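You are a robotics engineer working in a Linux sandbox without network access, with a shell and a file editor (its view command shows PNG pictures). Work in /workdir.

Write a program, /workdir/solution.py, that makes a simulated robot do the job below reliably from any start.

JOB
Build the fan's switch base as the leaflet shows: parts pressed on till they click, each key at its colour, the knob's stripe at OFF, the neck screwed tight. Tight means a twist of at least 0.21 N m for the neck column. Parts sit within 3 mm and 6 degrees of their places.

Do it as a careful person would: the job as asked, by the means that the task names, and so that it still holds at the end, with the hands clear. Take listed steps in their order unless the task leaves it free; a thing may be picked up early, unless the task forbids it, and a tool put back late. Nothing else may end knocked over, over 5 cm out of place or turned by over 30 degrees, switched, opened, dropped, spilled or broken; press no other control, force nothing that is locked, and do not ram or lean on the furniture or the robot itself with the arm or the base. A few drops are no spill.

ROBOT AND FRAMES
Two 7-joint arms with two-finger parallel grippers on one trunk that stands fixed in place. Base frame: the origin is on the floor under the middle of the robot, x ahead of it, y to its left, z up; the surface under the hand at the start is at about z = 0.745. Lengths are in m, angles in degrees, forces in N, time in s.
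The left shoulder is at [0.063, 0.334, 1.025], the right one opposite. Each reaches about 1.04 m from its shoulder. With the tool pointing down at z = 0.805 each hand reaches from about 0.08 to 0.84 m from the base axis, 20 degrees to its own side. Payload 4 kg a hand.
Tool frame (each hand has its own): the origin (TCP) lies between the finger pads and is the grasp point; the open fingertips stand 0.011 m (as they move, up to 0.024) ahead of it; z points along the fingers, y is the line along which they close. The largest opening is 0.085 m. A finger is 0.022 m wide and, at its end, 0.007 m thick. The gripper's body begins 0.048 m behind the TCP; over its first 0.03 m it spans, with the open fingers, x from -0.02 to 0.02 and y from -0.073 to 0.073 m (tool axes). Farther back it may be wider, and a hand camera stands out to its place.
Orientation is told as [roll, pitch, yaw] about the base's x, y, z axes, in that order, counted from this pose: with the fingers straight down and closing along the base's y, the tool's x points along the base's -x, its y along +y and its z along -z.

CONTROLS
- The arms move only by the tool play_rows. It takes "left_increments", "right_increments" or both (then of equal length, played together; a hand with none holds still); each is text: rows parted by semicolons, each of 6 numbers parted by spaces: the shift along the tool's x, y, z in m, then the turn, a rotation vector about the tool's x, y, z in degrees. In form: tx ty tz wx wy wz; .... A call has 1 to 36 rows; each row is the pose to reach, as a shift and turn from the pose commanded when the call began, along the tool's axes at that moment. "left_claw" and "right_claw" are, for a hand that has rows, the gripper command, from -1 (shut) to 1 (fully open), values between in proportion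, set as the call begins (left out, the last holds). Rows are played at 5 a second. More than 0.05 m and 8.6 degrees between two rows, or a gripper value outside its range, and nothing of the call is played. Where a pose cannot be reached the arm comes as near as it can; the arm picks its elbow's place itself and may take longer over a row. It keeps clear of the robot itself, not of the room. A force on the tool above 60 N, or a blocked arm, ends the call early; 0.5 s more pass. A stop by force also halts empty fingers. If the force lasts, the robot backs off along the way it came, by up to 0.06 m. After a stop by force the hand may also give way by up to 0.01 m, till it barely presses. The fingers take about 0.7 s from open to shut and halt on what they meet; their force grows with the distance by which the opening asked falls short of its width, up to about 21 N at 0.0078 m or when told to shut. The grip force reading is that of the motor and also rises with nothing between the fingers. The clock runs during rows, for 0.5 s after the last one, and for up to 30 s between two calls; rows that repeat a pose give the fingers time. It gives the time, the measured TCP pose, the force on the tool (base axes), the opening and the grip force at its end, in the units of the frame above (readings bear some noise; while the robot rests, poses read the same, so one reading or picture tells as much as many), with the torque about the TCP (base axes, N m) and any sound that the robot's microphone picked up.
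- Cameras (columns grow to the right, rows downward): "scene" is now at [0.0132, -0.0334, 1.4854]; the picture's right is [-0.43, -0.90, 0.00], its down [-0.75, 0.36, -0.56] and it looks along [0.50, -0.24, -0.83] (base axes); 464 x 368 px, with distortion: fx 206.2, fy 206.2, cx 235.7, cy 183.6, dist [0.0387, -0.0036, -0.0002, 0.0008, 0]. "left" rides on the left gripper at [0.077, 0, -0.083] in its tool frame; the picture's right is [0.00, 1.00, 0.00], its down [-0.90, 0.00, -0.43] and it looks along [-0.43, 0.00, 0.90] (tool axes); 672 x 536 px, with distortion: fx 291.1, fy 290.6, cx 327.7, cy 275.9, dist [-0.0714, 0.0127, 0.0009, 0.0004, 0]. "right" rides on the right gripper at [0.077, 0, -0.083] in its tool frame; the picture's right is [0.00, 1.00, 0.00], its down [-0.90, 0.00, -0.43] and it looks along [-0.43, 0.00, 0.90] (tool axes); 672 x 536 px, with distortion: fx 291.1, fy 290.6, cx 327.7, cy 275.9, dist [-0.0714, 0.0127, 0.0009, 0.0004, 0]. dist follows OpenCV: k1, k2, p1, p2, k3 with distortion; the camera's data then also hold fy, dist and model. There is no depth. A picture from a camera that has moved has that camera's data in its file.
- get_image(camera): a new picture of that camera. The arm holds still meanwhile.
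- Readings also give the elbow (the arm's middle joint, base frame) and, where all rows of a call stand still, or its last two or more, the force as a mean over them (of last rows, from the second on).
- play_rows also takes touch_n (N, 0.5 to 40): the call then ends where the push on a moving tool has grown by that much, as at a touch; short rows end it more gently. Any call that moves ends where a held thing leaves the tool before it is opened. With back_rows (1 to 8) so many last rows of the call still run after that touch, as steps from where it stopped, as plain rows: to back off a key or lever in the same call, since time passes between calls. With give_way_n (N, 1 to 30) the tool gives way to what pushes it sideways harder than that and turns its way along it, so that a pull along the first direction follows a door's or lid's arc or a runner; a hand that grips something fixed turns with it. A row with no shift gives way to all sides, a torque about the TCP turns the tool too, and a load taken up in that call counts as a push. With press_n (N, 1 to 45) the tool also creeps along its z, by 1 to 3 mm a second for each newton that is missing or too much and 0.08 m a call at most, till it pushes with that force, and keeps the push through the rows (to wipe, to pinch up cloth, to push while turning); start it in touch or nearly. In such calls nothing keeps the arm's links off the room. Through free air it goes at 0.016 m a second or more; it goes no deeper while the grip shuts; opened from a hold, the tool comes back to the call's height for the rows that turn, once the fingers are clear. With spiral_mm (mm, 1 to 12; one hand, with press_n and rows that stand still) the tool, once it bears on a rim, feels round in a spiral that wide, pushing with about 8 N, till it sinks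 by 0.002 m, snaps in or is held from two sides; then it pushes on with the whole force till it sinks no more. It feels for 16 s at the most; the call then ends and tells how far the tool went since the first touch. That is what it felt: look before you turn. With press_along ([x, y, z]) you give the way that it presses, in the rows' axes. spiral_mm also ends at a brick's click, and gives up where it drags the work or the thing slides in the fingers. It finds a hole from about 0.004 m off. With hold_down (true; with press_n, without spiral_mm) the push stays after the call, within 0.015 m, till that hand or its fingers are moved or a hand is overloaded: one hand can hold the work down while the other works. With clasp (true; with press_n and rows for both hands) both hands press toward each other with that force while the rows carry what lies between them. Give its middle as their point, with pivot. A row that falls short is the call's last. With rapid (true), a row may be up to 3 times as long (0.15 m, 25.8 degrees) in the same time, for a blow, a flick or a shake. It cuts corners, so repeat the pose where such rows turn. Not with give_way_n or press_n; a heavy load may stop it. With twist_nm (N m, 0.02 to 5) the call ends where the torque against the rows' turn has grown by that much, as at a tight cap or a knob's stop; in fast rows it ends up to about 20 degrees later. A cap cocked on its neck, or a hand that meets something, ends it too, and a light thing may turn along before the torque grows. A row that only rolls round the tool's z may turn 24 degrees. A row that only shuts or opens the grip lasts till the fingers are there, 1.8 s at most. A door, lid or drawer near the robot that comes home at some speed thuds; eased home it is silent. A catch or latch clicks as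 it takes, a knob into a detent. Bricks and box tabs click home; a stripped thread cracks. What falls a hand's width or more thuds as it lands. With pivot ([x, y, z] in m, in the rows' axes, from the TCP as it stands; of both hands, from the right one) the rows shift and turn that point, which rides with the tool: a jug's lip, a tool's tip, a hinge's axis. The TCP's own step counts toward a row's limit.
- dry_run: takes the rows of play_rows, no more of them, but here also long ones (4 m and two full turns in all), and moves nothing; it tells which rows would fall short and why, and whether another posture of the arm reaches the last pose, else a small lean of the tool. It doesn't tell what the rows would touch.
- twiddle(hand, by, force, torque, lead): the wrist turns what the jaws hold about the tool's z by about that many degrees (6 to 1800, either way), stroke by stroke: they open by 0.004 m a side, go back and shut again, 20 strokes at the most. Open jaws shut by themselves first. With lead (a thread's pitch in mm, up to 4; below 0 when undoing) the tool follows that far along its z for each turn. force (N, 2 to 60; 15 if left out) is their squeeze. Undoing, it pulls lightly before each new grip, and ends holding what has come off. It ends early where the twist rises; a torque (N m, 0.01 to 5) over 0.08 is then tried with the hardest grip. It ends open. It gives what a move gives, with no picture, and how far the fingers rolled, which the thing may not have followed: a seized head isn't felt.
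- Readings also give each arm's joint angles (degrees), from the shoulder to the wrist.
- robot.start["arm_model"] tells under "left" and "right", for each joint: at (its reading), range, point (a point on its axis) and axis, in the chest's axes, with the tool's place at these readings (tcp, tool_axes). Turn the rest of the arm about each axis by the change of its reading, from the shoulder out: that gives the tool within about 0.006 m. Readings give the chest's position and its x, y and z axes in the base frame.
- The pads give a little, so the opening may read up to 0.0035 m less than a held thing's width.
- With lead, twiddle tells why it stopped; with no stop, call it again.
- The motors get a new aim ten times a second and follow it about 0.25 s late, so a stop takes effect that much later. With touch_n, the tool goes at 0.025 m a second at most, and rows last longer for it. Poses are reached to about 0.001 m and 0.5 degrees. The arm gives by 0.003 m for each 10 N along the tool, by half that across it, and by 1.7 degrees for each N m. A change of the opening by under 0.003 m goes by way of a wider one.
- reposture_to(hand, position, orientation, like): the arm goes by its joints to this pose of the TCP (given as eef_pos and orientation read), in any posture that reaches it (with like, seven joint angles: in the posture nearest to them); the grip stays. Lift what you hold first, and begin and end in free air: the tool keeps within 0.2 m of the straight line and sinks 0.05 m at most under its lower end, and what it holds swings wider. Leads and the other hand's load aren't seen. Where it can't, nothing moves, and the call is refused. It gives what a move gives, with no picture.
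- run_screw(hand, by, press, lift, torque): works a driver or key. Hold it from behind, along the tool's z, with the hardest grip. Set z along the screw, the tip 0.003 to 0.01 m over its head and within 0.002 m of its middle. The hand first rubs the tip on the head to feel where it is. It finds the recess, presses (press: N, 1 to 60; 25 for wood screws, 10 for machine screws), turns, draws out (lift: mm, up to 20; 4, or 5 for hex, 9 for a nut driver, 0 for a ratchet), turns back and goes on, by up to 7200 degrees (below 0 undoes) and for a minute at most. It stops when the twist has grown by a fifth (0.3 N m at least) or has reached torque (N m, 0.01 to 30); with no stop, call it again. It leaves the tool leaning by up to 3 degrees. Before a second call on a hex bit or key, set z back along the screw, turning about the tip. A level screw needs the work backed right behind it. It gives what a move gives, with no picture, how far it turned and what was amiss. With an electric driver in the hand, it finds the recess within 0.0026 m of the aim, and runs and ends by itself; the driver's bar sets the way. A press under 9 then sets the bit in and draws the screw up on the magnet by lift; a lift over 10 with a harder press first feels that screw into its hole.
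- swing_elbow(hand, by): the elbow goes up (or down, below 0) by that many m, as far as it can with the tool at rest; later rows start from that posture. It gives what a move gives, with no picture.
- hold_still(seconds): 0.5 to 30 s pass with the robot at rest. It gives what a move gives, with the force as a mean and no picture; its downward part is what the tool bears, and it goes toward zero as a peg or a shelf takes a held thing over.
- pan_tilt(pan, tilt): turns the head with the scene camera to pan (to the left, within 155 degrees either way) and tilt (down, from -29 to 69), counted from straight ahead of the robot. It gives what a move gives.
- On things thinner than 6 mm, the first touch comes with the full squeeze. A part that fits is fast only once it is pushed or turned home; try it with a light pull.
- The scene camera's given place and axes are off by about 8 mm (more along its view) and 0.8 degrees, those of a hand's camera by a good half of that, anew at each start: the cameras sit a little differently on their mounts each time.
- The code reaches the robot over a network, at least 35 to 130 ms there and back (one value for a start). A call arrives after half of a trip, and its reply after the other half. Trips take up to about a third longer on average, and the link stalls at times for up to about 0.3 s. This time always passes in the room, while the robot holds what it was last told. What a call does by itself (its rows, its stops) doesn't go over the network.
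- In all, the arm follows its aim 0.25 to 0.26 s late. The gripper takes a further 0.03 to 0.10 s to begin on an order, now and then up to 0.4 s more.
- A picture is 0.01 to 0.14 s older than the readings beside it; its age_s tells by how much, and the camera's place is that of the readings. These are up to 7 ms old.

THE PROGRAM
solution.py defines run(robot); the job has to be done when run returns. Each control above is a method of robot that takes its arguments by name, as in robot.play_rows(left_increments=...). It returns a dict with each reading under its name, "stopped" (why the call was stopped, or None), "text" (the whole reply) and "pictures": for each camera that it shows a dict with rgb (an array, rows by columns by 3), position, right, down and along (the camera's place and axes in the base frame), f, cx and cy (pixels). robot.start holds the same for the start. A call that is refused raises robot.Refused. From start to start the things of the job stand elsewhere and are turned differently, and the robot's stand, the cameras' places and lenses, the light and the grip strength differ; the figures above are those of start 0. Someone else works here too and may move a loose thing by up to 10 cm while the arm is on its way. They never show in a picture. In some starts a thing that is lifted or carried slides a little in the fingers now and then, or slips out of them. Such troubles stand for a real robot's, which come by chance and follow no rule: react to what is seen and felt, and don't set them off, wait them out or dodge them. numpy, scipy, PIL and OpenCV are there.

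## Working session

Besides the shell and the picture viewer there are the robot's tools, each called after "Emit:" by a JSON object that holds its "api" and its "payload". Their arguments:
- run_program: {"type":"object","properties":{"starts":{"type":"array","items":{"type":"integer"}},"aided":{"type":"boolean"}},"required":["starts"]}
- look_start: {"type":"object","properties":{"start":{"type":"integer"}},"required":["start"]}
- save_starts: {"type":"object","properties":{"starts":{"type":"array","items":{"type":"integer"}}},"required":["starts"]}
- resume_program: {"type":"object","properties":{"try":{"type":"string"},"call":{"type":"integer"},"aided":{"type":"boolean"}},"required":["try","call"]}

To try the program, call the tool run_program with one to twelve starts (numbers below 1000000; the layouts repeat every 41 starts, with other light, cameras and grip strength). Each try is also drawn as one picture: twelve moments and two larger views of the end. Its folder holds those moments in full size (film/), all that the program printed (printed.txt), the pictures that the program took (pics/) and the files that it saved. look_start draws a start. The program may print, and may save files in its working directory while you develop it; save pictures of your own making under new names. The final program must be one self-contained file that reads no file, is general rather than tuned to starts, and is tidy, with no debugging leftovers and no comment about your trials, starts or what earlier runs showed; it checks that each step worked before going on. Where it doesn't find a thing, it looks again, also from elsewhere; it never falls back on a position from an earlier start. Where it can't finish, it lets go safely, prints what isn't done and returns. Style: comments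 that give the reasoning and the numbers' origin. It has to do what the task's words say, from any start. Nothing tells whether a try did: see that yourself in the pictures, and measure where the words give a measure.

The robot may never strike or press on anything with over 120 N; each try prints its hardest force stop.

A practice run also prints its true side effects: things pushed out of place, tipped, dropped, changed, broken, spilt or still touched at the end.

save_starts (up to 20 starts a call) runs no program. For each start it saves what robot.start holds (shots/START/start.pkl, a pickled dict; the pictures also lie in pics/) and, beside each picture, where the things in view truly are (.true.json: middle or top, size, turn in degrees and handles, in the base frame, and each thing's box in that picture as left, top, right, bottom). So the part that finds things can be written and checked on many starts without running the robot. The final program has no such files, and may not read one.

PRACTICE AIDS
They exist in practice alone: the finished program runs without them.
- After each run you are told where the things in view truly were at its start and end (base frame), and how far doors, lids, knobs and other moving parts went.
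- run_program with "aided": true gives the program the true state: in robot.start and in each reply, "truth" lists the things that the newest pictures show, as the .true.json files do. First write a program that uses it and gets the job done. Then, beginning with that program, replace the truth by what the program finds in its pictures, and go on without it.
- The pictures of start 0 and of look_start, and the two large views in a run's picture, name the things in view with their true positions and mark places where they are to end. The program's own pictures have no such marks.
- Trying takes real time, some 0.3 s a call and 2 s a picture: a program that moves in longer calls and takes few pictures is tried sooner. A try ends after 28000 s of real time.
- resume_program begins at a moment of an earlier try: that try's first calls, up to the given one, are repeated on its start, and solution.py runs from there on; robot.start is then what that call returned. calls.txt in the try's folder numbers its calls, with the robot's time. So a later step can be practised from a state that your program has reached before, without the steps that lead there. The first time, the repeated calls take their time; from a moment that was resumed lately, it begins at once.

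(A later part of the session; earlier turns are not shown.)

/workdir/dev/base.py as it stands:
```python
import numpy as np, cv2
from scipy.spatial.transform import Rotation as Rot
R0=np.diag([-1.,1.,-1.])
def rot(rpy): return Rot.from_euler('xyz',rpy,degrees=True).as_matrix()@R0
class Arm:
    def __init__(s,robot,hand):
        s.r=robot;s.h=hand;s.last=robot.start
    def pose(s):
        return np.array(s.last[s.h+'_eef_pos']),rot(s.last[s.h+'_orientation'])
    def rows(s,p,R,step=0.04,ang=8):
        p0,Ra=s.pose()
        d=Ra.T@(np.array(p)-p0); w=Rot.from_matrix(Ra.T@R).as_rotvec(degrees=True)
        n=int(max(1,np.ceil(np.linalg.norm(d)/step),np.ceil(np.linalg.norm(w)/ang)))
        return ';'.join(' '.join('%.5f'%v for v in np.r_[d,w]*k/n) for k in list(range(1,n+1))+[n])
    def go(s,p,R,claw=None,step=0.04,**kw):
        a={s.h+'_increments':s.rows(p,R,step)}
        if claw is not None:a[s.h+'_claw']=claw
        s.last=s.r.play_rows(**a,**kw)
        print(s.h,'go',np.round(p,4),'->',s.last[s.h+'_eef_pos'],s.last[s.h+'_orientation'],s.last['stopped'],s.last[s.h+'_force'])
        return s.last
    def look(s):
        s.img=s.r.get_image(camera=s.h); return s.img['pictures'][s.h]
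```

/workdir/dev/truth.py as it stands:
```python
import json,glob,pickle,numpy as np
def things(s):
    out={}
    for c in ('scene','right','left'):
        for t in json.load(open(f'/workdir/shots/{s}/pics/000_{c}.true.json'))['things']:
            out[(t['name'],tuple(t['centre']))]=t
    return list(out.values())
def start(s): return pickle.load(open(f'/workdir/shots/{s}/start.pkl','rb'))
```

View /workdir/dev/v1.png

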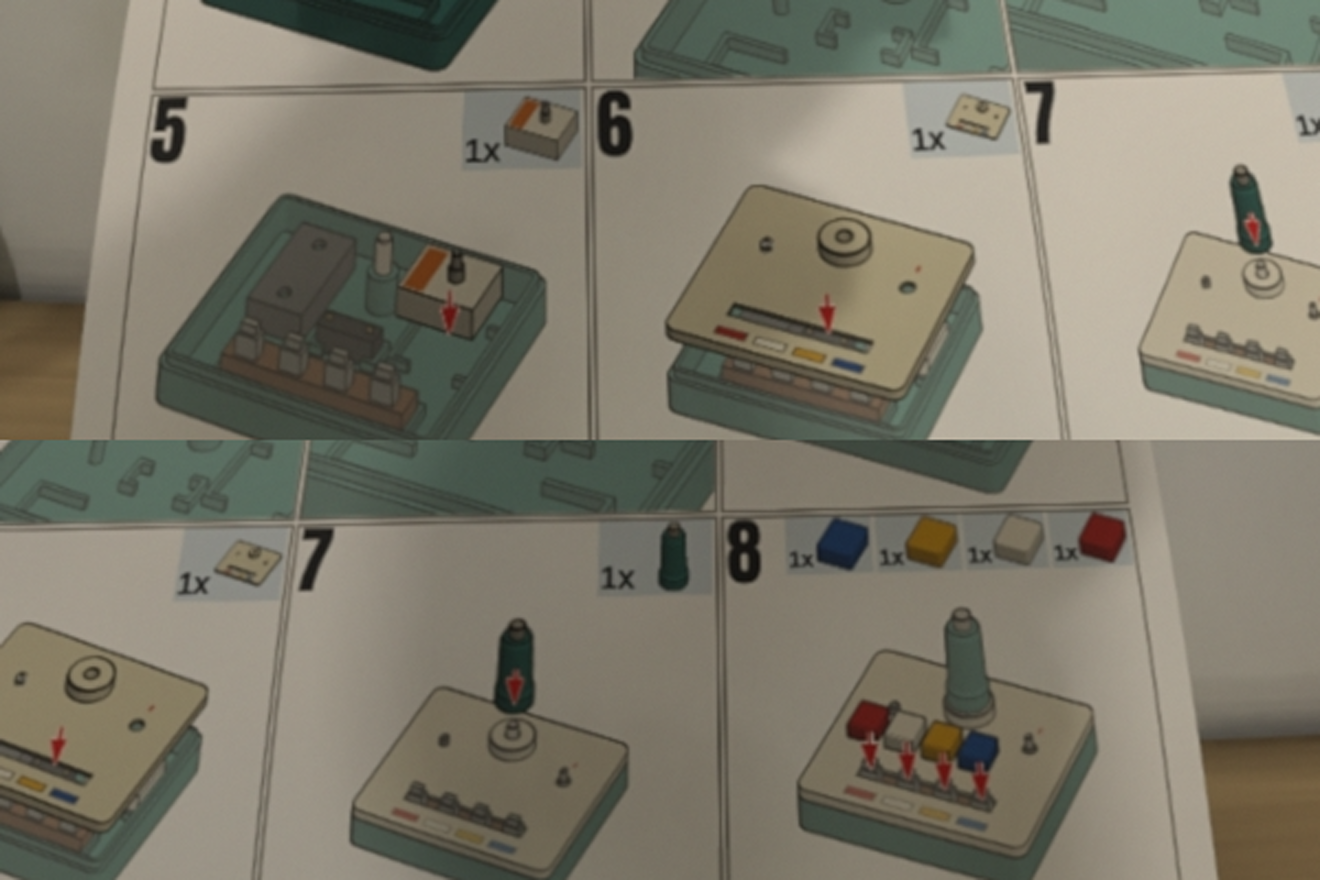

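View /workdir/dev/v2.png

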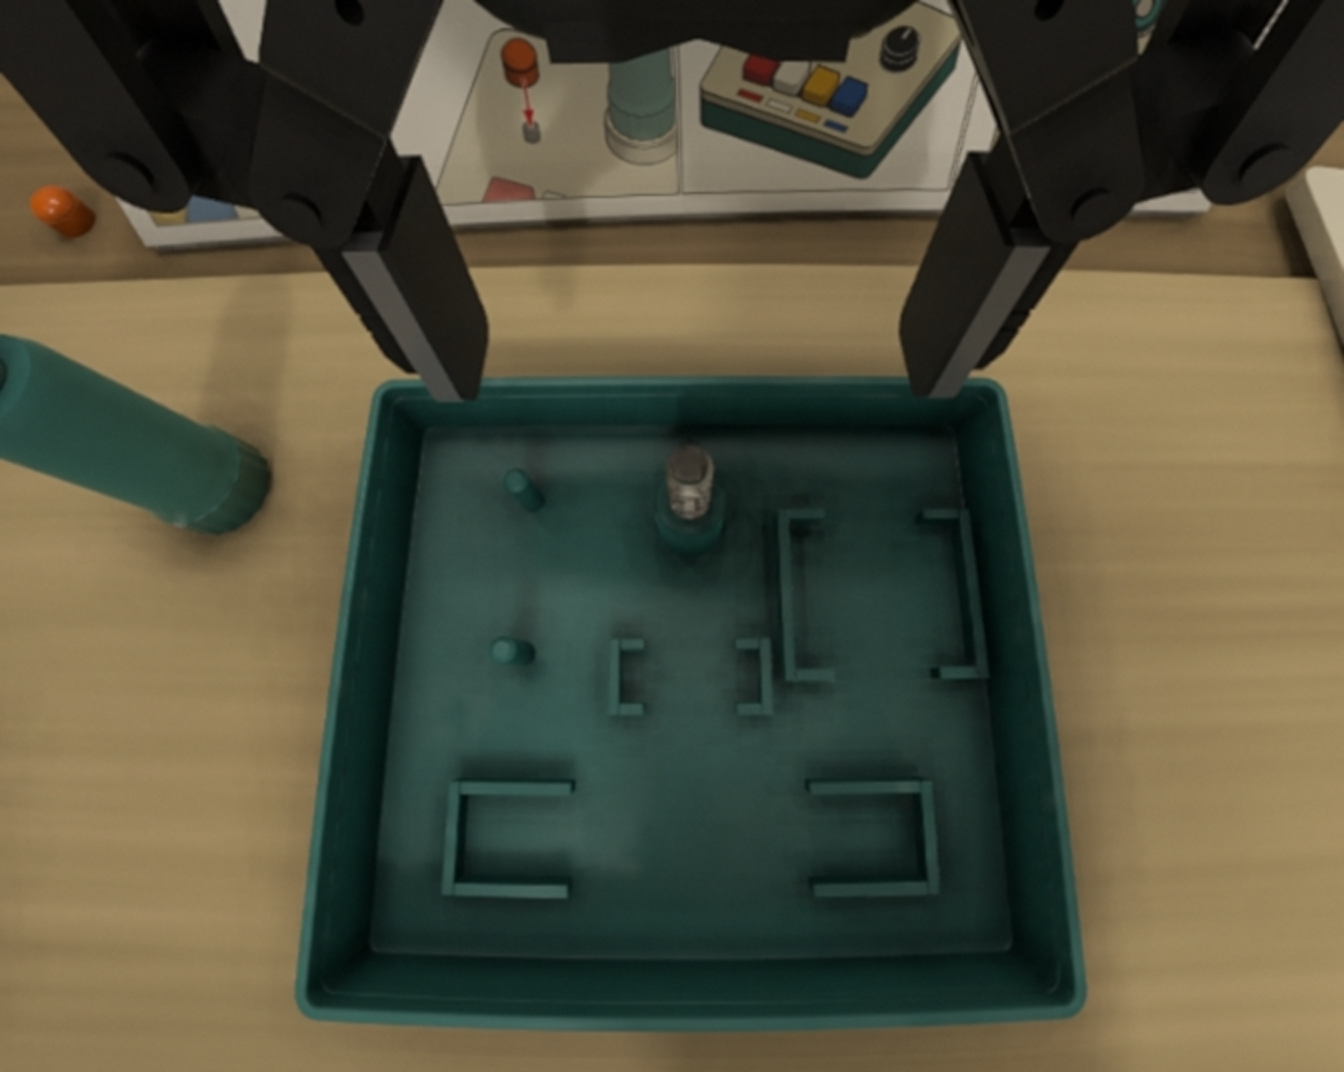

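View /workdir/dev/v3.png

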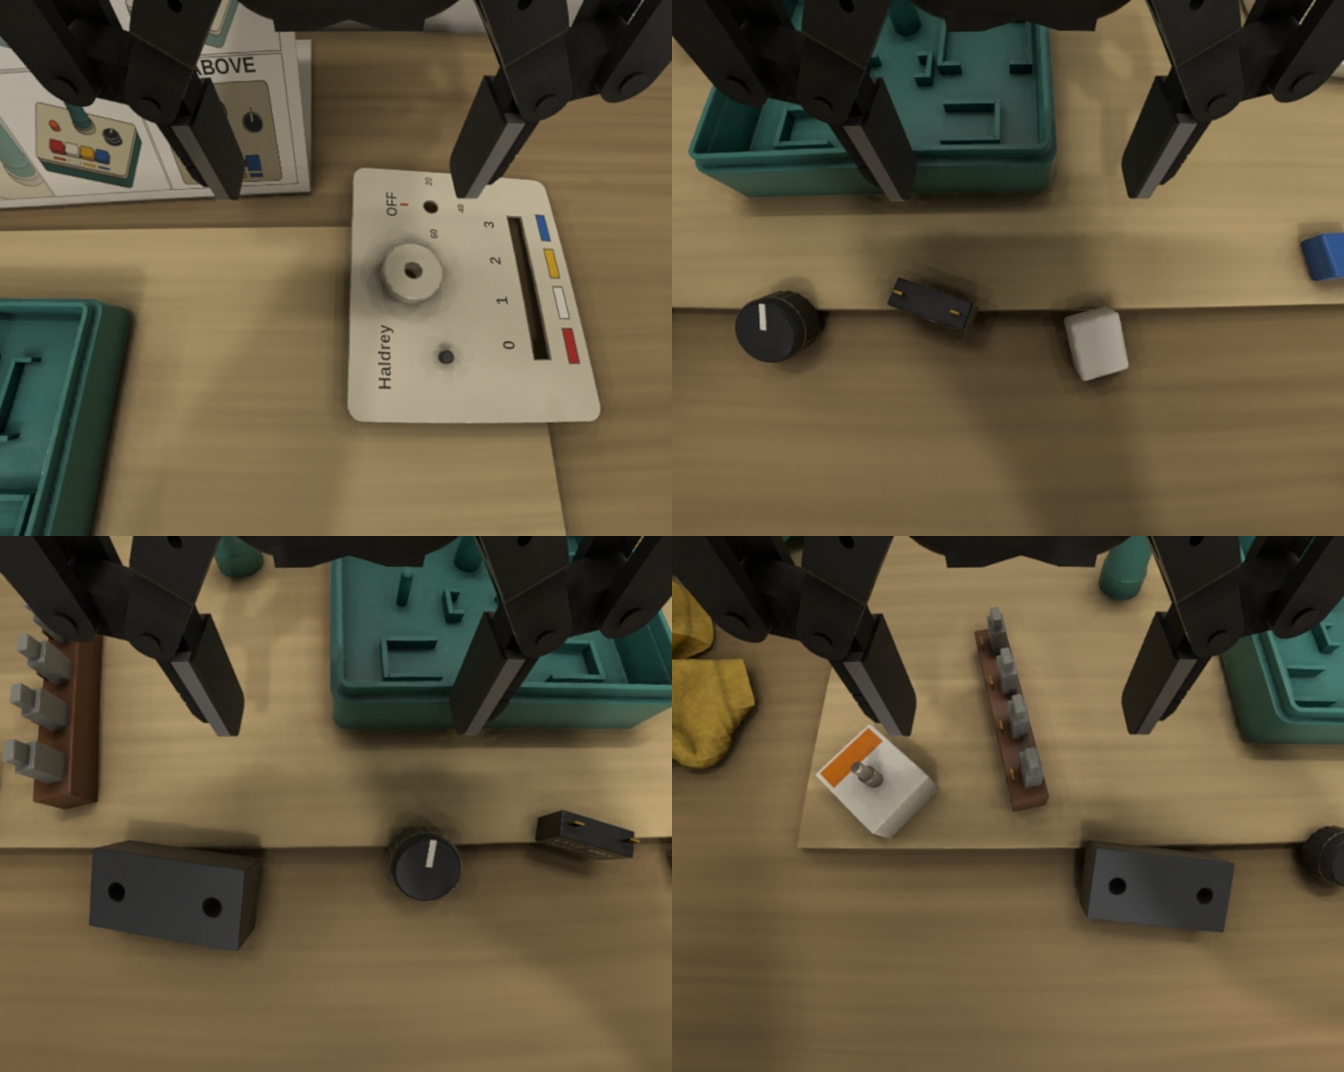

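View /workdir/runs/006_start0/film.png

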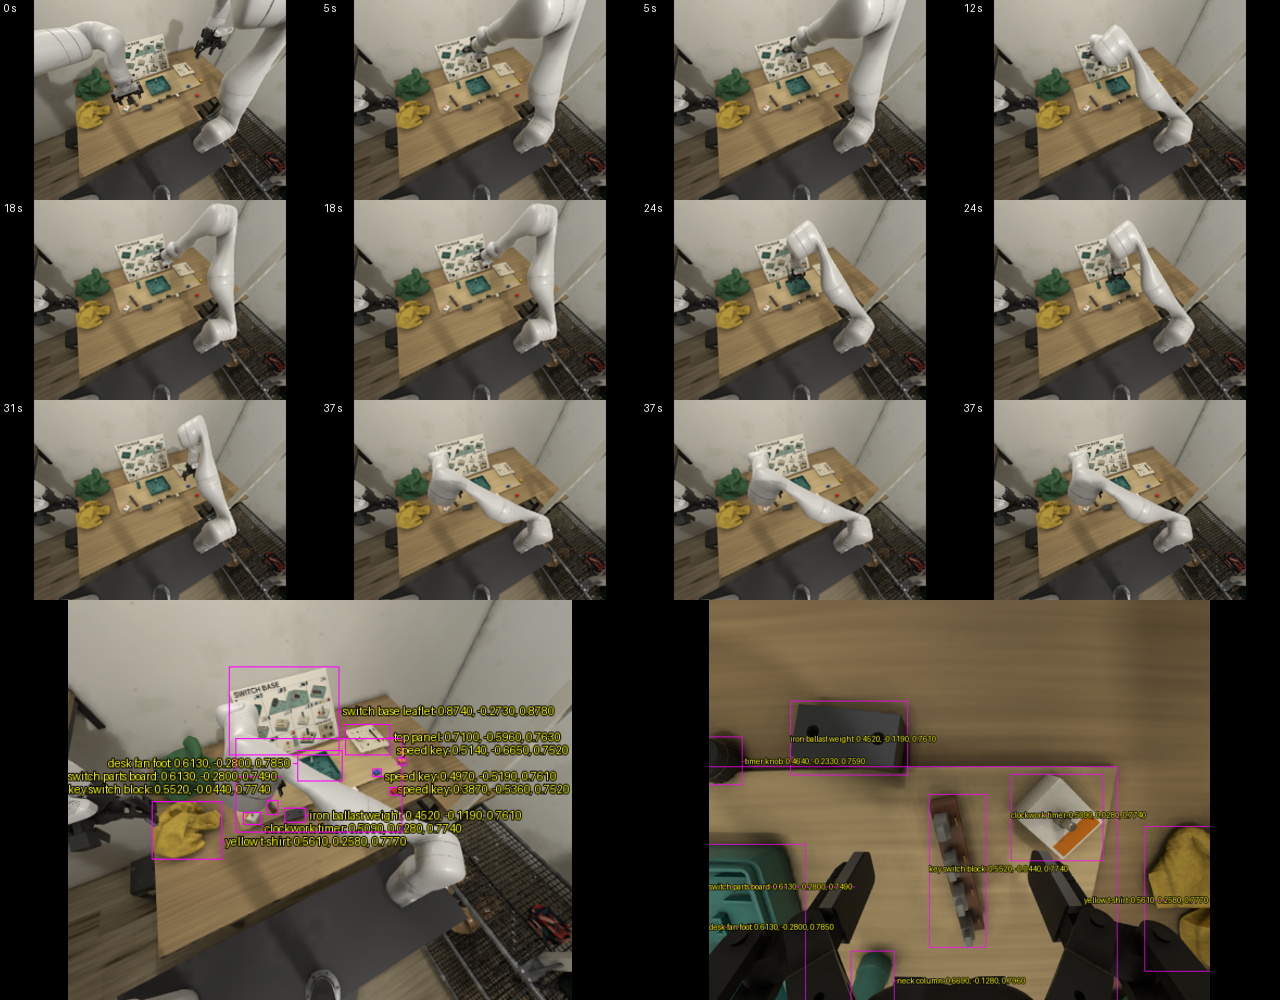

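```bash
cd /workdir; ls runs/006_start0/film; python3 -c "
import cv2,glob
for f in sorted(glob.glob('runs/006_start0/film/*'))[:3]: print(f,cv2.imread(f).shape)"; which gcc cc g++ clang; pip list 2>/dev/null | head -50; cd dev; python3 -c "
from truth import *
for s in range(41):
    d=start(s); T={t['name']:t for t in things(s)}
    p=d['pictures']
    print(s,d['left_eef_pos'],d['right_eef_pos'],d['head pan, tilt'],[ (p[c]['rgb'].shape[1],p[c]['f']) for c in p])
" | head -20
```

```text
00_0s.png
01_5s.png
02_5s.png
03_12s.png
04_18s.png
05_18s.png
06_24s.png
07_24s.png
08_31s.png
09_37s.png
10_37s.png
11_37s.png
runs/006_start0/film/00_0s.png (400, 640, 3)
runs/006_start0/film/01_5s.png (400, 640, 3)
runs/006_start0/film/02_5s.png (400, 640, 3)
0 [0.3752, -0.027, 1.0215] [0.4372, -0.5066, 1.1043] [-25.7, 56.0] [(464, 206.2), (672, 291.1), (672, 291.1)]
1 [0.5433, -0.0001, 1.0729] [0.4126, -0.4389, 1.1011] [-25.6, 51.7] [(464, 238.3), (672, 291.1), (672, 291.1)]
2 [0.5433, 0.0009, 1.0645] [0.4947, -0.5669, 1.0029] [-16.5, 49.0] [(464, 207.8), (672, 291.1), (672, 291.1)]
3 [0.5433, -0.0034, 1.0849] [0.4206, -0.5039, 1.1066] [-16.0, 49.5] [(464, 223.1), (672, 291.1), (672, 291.1)]
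4 [0.508, 0.4864, 1.0542] [0.4645, -0.421, 1.01] [-25.0, 45.5] [(464, 207.7), (672, 291.1), (672, 291.1)]
5 [0.5146, 0.4675, 1.0237] [0.4269, -0.5758, 1.0739] [-25.4, 42.4] [(464, 238.7), (672, 291.1), (672, 291.1)]
6 [0.3761, -0.0055, 1.0517] [0.4616, -0.3966, 1.0357] [-27.5, 42.9] [(464, 166.7), (672, 291.1), (672, 291.1)]
7 [0.4553, -0.0644, 1.1065] [0.4321, -0.585, 1.062] [-12.4, 50.5] [(464, 183.3), (672, 291.1), (672, 291.1)]
8 [0.3743, -0.0392, 1.0197] [0.4826, -0.5774, 1.0268] [-21.5, 48.3] [(464, 237.6), (672, 291.1), (672, 291.1)]
9 [0.5074, 0.491, 1.0594] [0.456, -0.5062, 1.0775] [-17.1, 55.1] [(464, 185.7), (672, 291.1), (672, 291.1)]
10 [0.5198, 0.4496, 1.0329] [0.41, -0.5814, 1.0435] [-18.1, 49.7] [(464, 187.1), (672, 291.1), (672, 291.1)]
11 [0.3755, -0.0224, 1.006] [0.4102, -0.5866, 1.085] [-24.8, 53.7] [(464, 170.6), (672, 291.1), (672, 291.1)]
12 [0.5433, -0.009, 1.0765] [0.4076, -0.4764, 1.0991] [-18.9, 49.5] [(464, 170.8), (672, 291.1), (672, 291.1)]
13 [0.3753, 0.0255, 1.0129] [0.444, -0.4581, 1.0939] [-21.9, 49.5] [(464, 178.0), (672, 291.1), (672, 291.1)]
14 [0.3752, -0.0256, 1.0591] [0.4453, -0.4416, 1.1048] [-20.5, 49.7] [(464, 209.4), (672, 291.1), (672, 291.1)]
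15 [0.452, -0.0844, 1.0639] [0.4752, -0.5834, 1.0106] [-25.8, 51.2] [(464, 212.2), (672, 291.1), (672, 291.1)]
16 [0.3756, -0.0192, 1.0922] [0.4755, -0.5079, 1.0606] [-26.6, 51.9] [(464, 191.9), (672, 291.1), (672, 291.1)]
17 [0.376, -0.0076, 1.0466] [0.4587, -0.5965, 1.0428] [-23.7, 51.0] [(464, 188.1), (672, 291.1), (672, 291.1)]
18 [0.498, 0.5131, 1.0488] [0.4363, -0.4191, 1.1034] [-15.8, 43.5] [(464, 174.0), (672, 291.1), (672, 291.1)]
19 [0.3756, 0.0174, 1.0384] [0.4384, -0.4483, 1.0499] [-16.4, 51.3] [(464, 202.2), (672, 291.1), (672, 291.1)]which: no gcc in (/usr/local/sbin:/usr/local/bin:/usr/sbin:/usr/bin:/sbin:/bin)
which: no cc in (/usr/local/sbin:/usr/local/bin:/usr/sbin:/usr/bin:/sbin:/bin)
which: no g++ in (/usr/local/sbin:/usr/local/bin:/usr/sbin:/usr/bin:/sbin:/bin)
which: no clang in (/usr/local/sbin:/usr/local/bin:/usr/sbin:/usr/bin:/sbin:/bin)
```

```bash
cd /workdir/dev; cat >> truth.py <<'E'
import cv2
def project(pic,P):
    P=np.asarray(P,float).reshape(-1,3)-pic['position']
    x=P@pic['right'];y=P@pic['down'];z=P@pic['along'];x=x/z;y=y/z
    k1,k2,p1,p2,k3=pic['dist'];r=x*x+y*y;g=1+k1*r+k2*r*r+k3*r**3
    return np.c_[pic['cx']+pic['f']*(x*g+2*p1*x*y+p2*(r+2*x*x)),pic['cy']+pic['fy']*(y*g+p1*(r+2*y*y)+2*p2*x*y)]
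def ortho(pic,x0,x1,y0,y1,z,res):
    xs=np.arange(x1,x0,-res);ys=np.arange(y1,y0,-res)
    X,Y=np.meshgrid(xs,ys,indexing='ij')
    uv=project(pic,np.c_[X.ravel(),Y.ravel(),np.full(X.size,z)]).reshape(X.shape+(2,)).astype(np.float32)
    return cv2.remap(pic['rgb'][...,::-1].copy(),uv[...,0],uv[...,1],cv2.INTER_CUBIC)
E
python3 -c "
from truth import *
T=[]
for s in range(42):
    d=start(s); a=ortho(d['pictures']['scene'],0.25,1.1,-0.85,0.35,0.755,0.003)
    cv2.putText(a,str(s),(3,20),0,0.7,(0,0,255),2);T.append(a)
for k in range(2):
    U=T[k*21:k*21+21]; U=U[:20]
    cv2.imwrite(f'v{k+1}.png',np.vstack([np.hstack(U[i*4:i*4+4]) for i in range(5)]))
"
```

```text
(no output)
```

View /workdir/dev/v1.png

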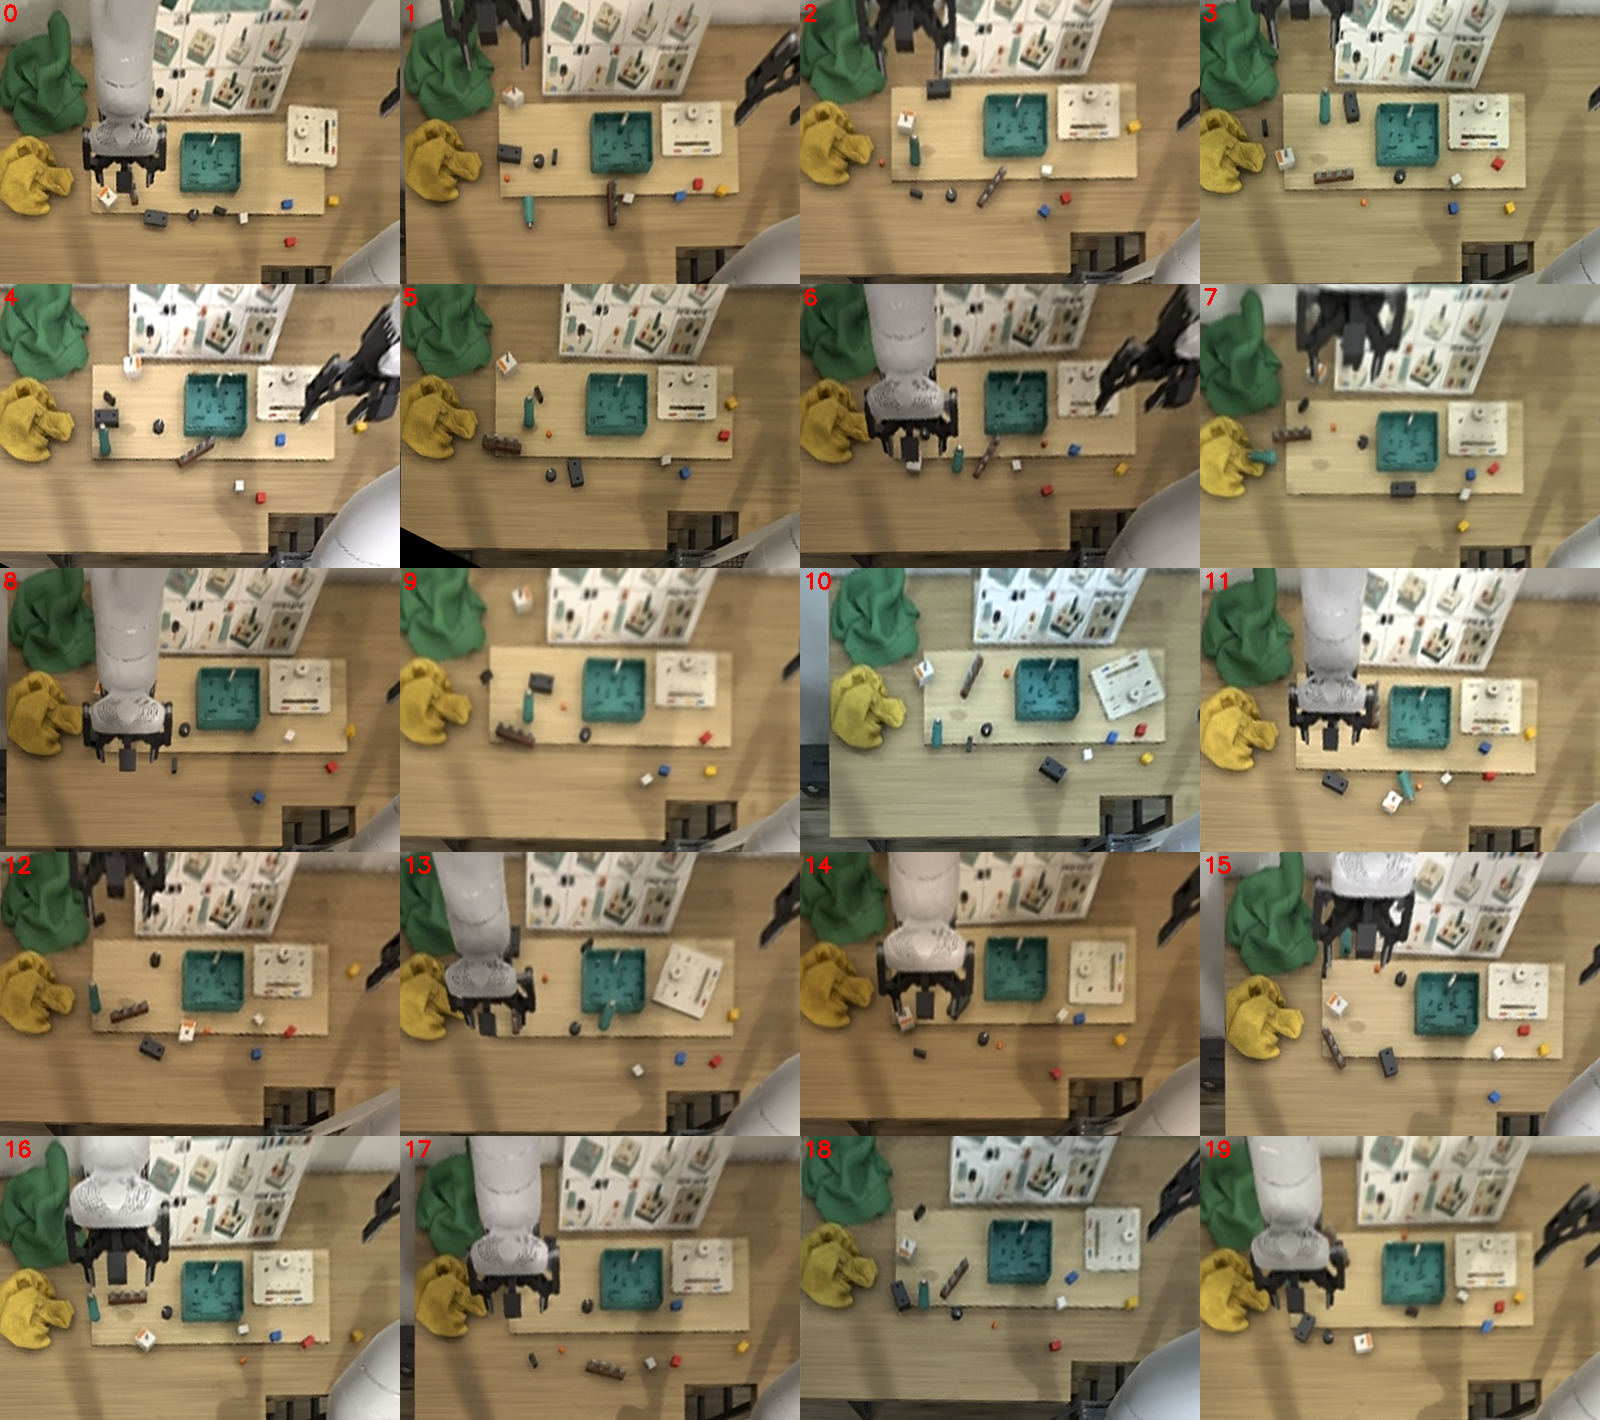

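View /workdir/dev/v2.png

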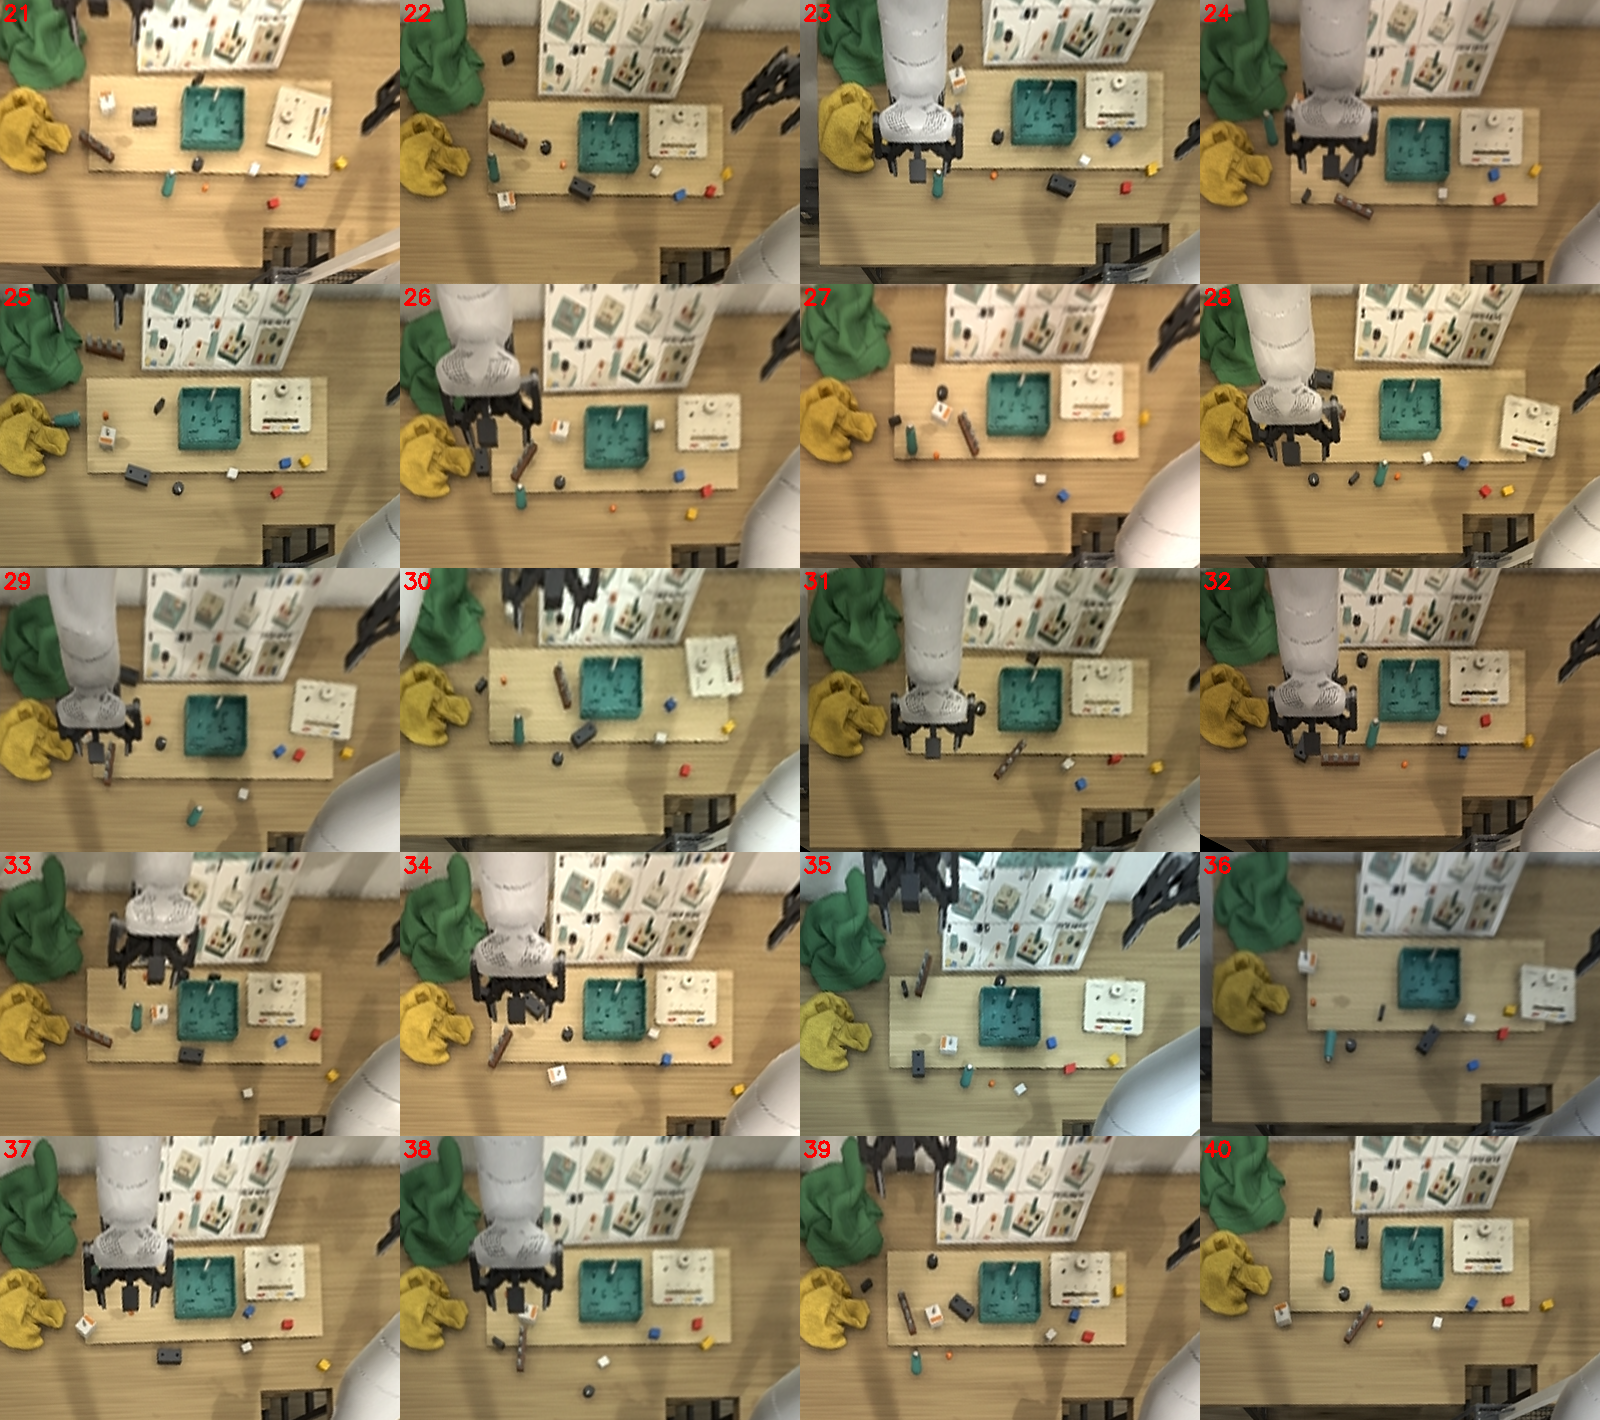

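```bash
cd /workdir/dev
python3 -c "
from truth import *
from base import *
for s in range(0,12):
    d=start(s)
    o=[]
    for h in ('left','right'):
        p=d['pictures'][h];R=rot(d[h+'_orientation']);t=R.T@(p['position']-d[h+'_eef_pos'])
        g=cv2.cvtColor(p['rgb'],cv2.COLOR_RGB2GRAY).astype(np.float32)
        l=cv2.Laplacian(cv2.GaussianBlur(g,(0,0),0.7),cv2.CV_32F);l2=cv2.Laplacian(cv2.GaussianBlur(g,(0,0),2.5),cv2.CV_32F)
        o+=[np.round(t*1000,1),np.round(R.T@p['along'],4),round(float(np.percentile(abs(l),99)/np.percentile(abs(l2),99)),1),p['dist'][0],p['cx']]
    print(s,*o)
for s in range(41):
    d=start(s);o=[]
    for h in ('left','right'):
        g=cv2.cvtColor(d['pictures'][h]['rgb'],cv2.COLOR_RGB2GRAY).astype(np.float32)
        l=cv2.Laplacian(cv2.GaussianBlur(g,(0,0),0.7),cv2.CV_32F);l2=cv2.Laplacian(cv2.GaussianBlur(g,(0,0),2.5),cv2.CV_32F)
        o.append(round(float(np.percentile(abs(l),99)/np.percentile(abs(l2),99)),1))
    print(s,o,end='; ')
"
```

```text
0 [ 75.9   0.1 -83.8] [-0.431  -0.002   0.9023] 7.2 -0.0714 327.7 [ 77.    0.2 -83. ] [-0.4312 -0.0015  0.9022] 4.9 -0.0714 327.7
1 [ 76.6  -0.6 -83.4] [-4.296e-01  4.000e-04  9.030e-01] 6.5 -0.0714 327.7 [ 76.9   0.2 -82.9] [-4.286e-01  3.000e-04  9.035e-01] 4.2 -0.0714 327.7
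2 [ 77.3  -0.4 -83.5] [-4.310e-01  1.000e-04  9.023e-01] 5.3 -0.0714 327.7 [ 76.9   0.1 -83.1] [-4.313e-01 -2.000e-04  9.022e-01] 4.8 -0.0714 327.7
3 [ 77.6  -0.3 -83.8] [-4.293e-01  7.000e-04  9.031e-01] 6.0 -0.0714 327.7 [ 76.9   0.4 -83.1] [-4.292e-01  5.000e-04  9.032e-01] 6.6 -0.0714 327.7
4 [ 77.3   0.3 -83.6] [-0.4298 -0.0016  0.9029] 4.7 -0.0714 327.7 [ 76.8  -0.2 -83.2] [-0.4299 -0.0011  0.9028] 5.1 -0.0714 327.7
5 [ 77.7   0.  -83.4] [-0.4293  0.001   0.9031] 5.6 -0.0714 327.7 [ 77.1   0.3 -82.8] [-4.293e-01  8.000e-04  9.031e-01] 3.9 -0.0714 327.7
6 [ 75.9  -0.7 -81. ] [-4.317e-01 -9.000e-04  9.020e-01] 3.7 -0.0714 327.7 [ 77.5   0.1 -82.7] [-0.4321 -0.002   0.9018] 7.2 -0.0714 327.7
7 [ 76.5   0.7 -83.8] [-4.305e-01 -5.000e-04  9.026e-01] 4.2 -0.0714 327.7 [ 76.8  -0.2 -83.3] [-4.304e-01 -5.000e-04  9.027e-01] 4.1 -0.0714 327.7
8 [ 76.9  -0.7 -83.4] [-0.4304 -0.0025  0.9026] 5.5 -0.0714 327.7 [ 77.1   0.1 -82.9] [-0.4305 -0.0025  0.9026] 4.3 -0.0714 327.7
9 [ 77.6   0.4 -83.5] [-4.291e-01  1.000e-04  9.032e-01] 5.0 -0.0714 327.7 [ 76.7   0.2 -83.3] [-4.289e-01  8.000e-04  9.034e-01] 5.6 -0.0714 327.7
10 [ 77.5  -0.1 -83.8] [-0.4296  0.0015  0.903 ] 3.7 -0.0714 327.7 [ 76.8   0.3 -83.2] [-0.4295  0.0011  0.9031] 6.2 -0.0714 327.7
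11 [ 77.7   0.3 -83.8] [-0.4296 -0.0016  0.903 ] 5.6 -0.0714 327.7 [ 76.6  -0.2 -83.1] [-0.4296 -0.002   0.903 ] 4.8 -0.0714 327.7
0 [7.2, 4.9]; 1 [6.5, 4.2]; 2 [5.3, 4.8]; 3 [6.0, 6.6]; 4 [4.7, 5.1]; 5 [5.6, 3.9]; 6 [3.7, 7.2]; 7 [4.2, 4.1]; 8 [5.5, 4.3]; 9 [5.0, 5.6]; 10 [3.7, 6.2]; 11 [5.6, 4.8]; 12 [3.8, 5.4]; 13 [5.4, 6.2]; 14 [7.3, 5.9]; 15 [5.2, 6.6]; 16 [6.8, 3.6]; 17 [4.7, 5.6]; 18 [6.4, 5.9]; 19 [7.4, 5.1]; 20 [4.1, 7.1]; 21 [7.2, 6.2]; 22 [6.3, 4.0]; 23 [6.6, 7.2]; 24 [4.3, 3.9]; 25 [6.9, 6.1]; 26 [6.5, 6.3]; 27 [3.9, 4.7]; 28 [4.1, 4.7]; 29 [4.9, 5.4]; 30 [5.4, 4.2]; 31 [4.9, 7.5]; 32 [4.3, 6.6]; 33 [4.8, 5.5]; 34 [5.8, 5.5]; 35 [4.5, 4.6]; 36 [3.8, 4.1]; 37 [4.1, 6.2]; 38 [5.2, 5.8]; 39 [6.0, 5.3]; 40 [4.7, 5.7]; 
```

```bash
cd /workdir; cat > dev/rec.py <<'E'
import pickle, time as _time
class Rec:
    """practice only: keeps every call and reply"""
    def __init__(s,robot):
        s.r=robot;s.Refused=robot.Refused;s.start=robot.start;s.f=open('log.pkl','wb');s.n=0
        pickle.dump(('start',{},robot.start,0),s.f)
    def __getattr__(s,n):
        def call(**k):
            t=_time.time();out=getattr(s.r,n)(**k);s.n+=1
            pickle.dump((n,k,out,_time.time()-t),s.f);s.f.flush();return out
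        return call
E
cat > dev/explore2.py <<'E'
def run(robot):
    robot=Rec(robot)
    L=Arm(robot,'left');A=Arm(robot,'right')
    T={}
    for t in robot.start['truth']: T.setdefault(t['name'],[]).append(t)
    L.go([0.42,0.33,1.05],rot([0,0,-30]))
    A.last=L.last
    print(robot.dry_run(right_increments='0 0 0 0 0 90;0 0 0 0 0 -90;-0.6 0 0.3 0 0 0'))
    yaw=[0]
    def to(p,y,pitch=0):
        # turn in steps so that the way round is the one asked for
        p0,_=A.pose()
        n=int(np.ceil(abs(y-yaw[0])/120))
        for k in range(1,n):
            A.go(p0,rot([0,0,yaw[0]+(y-yaw[0])*k/n]))
        R=rot([0,pitch,y]);A.go(p,R);yaw[0]=y
    def view(c,y,al,h,pitch=0):
        d=np.array([np.cos(np.radians(y)),np.sin(np.radians(y)),0])
        pc=np.array([c[0],c[1],0])-d*(h+0.083-c[2])*np.tan(np.radians(al))+[0,0,h+0.083]
        R=rot([0,pitch,y]);to(pc-R@np.array([0.077,0,-0.083]),y,pitch);A.look()
        print(A.last['right_joint angles'])
    foot=np.array(T['desk fan foot'][0]['centre']) if 'desk fan foot' in T else None
    to([0.5,-0.35,0.95],0)
    print(robot.dry_run(right_increments='0 0 0 0 0 90')['text'],robot.dry_run(right_increments='0 0 0 0 0 -90')['text'])
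    S=1
    if 'ok' not in robot.dry_run(right_increments='0 0 0 0 0 -90')['text']: pass
    j0=A.last['right_joint angles'][6];to([0.5,-0.35,0.95],10);S=1 if A.last['right_joint angles'][6]>j0 else -1
    print('S',S)
    for y in (0,90,180,270):
        for n,h in (('desk fan foot',0.865),('top panel',0.865),('iron ballast weight',0.82),('timer knob',0.82),('lamp lens',0.815),('key switch block',0.835),('clockwork timer',0.835),('capacitor',0.82),('speed key',0.815),('neck column',0.875)):
            c=np.array(T[n][0]['centre'])
            if n=='speed key':c=np.array(T[n][-1]['centre'])
            if np.hypot(c[0]-0.063,c[1]+0.334)>0.76: continue
            p,_=A.pose();to([p[0],p[1],0.89],S*y)
            for al in ((0,30) if y in(0,180) else (32,)):
                d=np.array([np.cos(np.radians(S*y)),np.sin(np.radians(S*y)),0])
                q=c+d*(0.077-(h+0.083-c[2])*np.tan(np.radians(al)))
                if np.hypot(q[0]-0.063,q[1]+0.334)>0.705: continue
                nk=np.array(T['neck column'][0]['centre'])
                hh=h
                if np.linalg.norm((q-nk)[:2])<0.11: hh=0.865
                if np.linalg.norm((q-foot)[:2])<0.16: hh=max(hh,0.835)
                p,_=A.pose()
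                if np.linalg.norm((p-q)[:2])>0.09: to([q[0],q[1],0.89],S*y)
                print(n,y,al);view(c,S*y,al,hh)
E
cat dev/base.py dev/rec.py dev/explore2.py > solution.py
```

```text
(no output)
```

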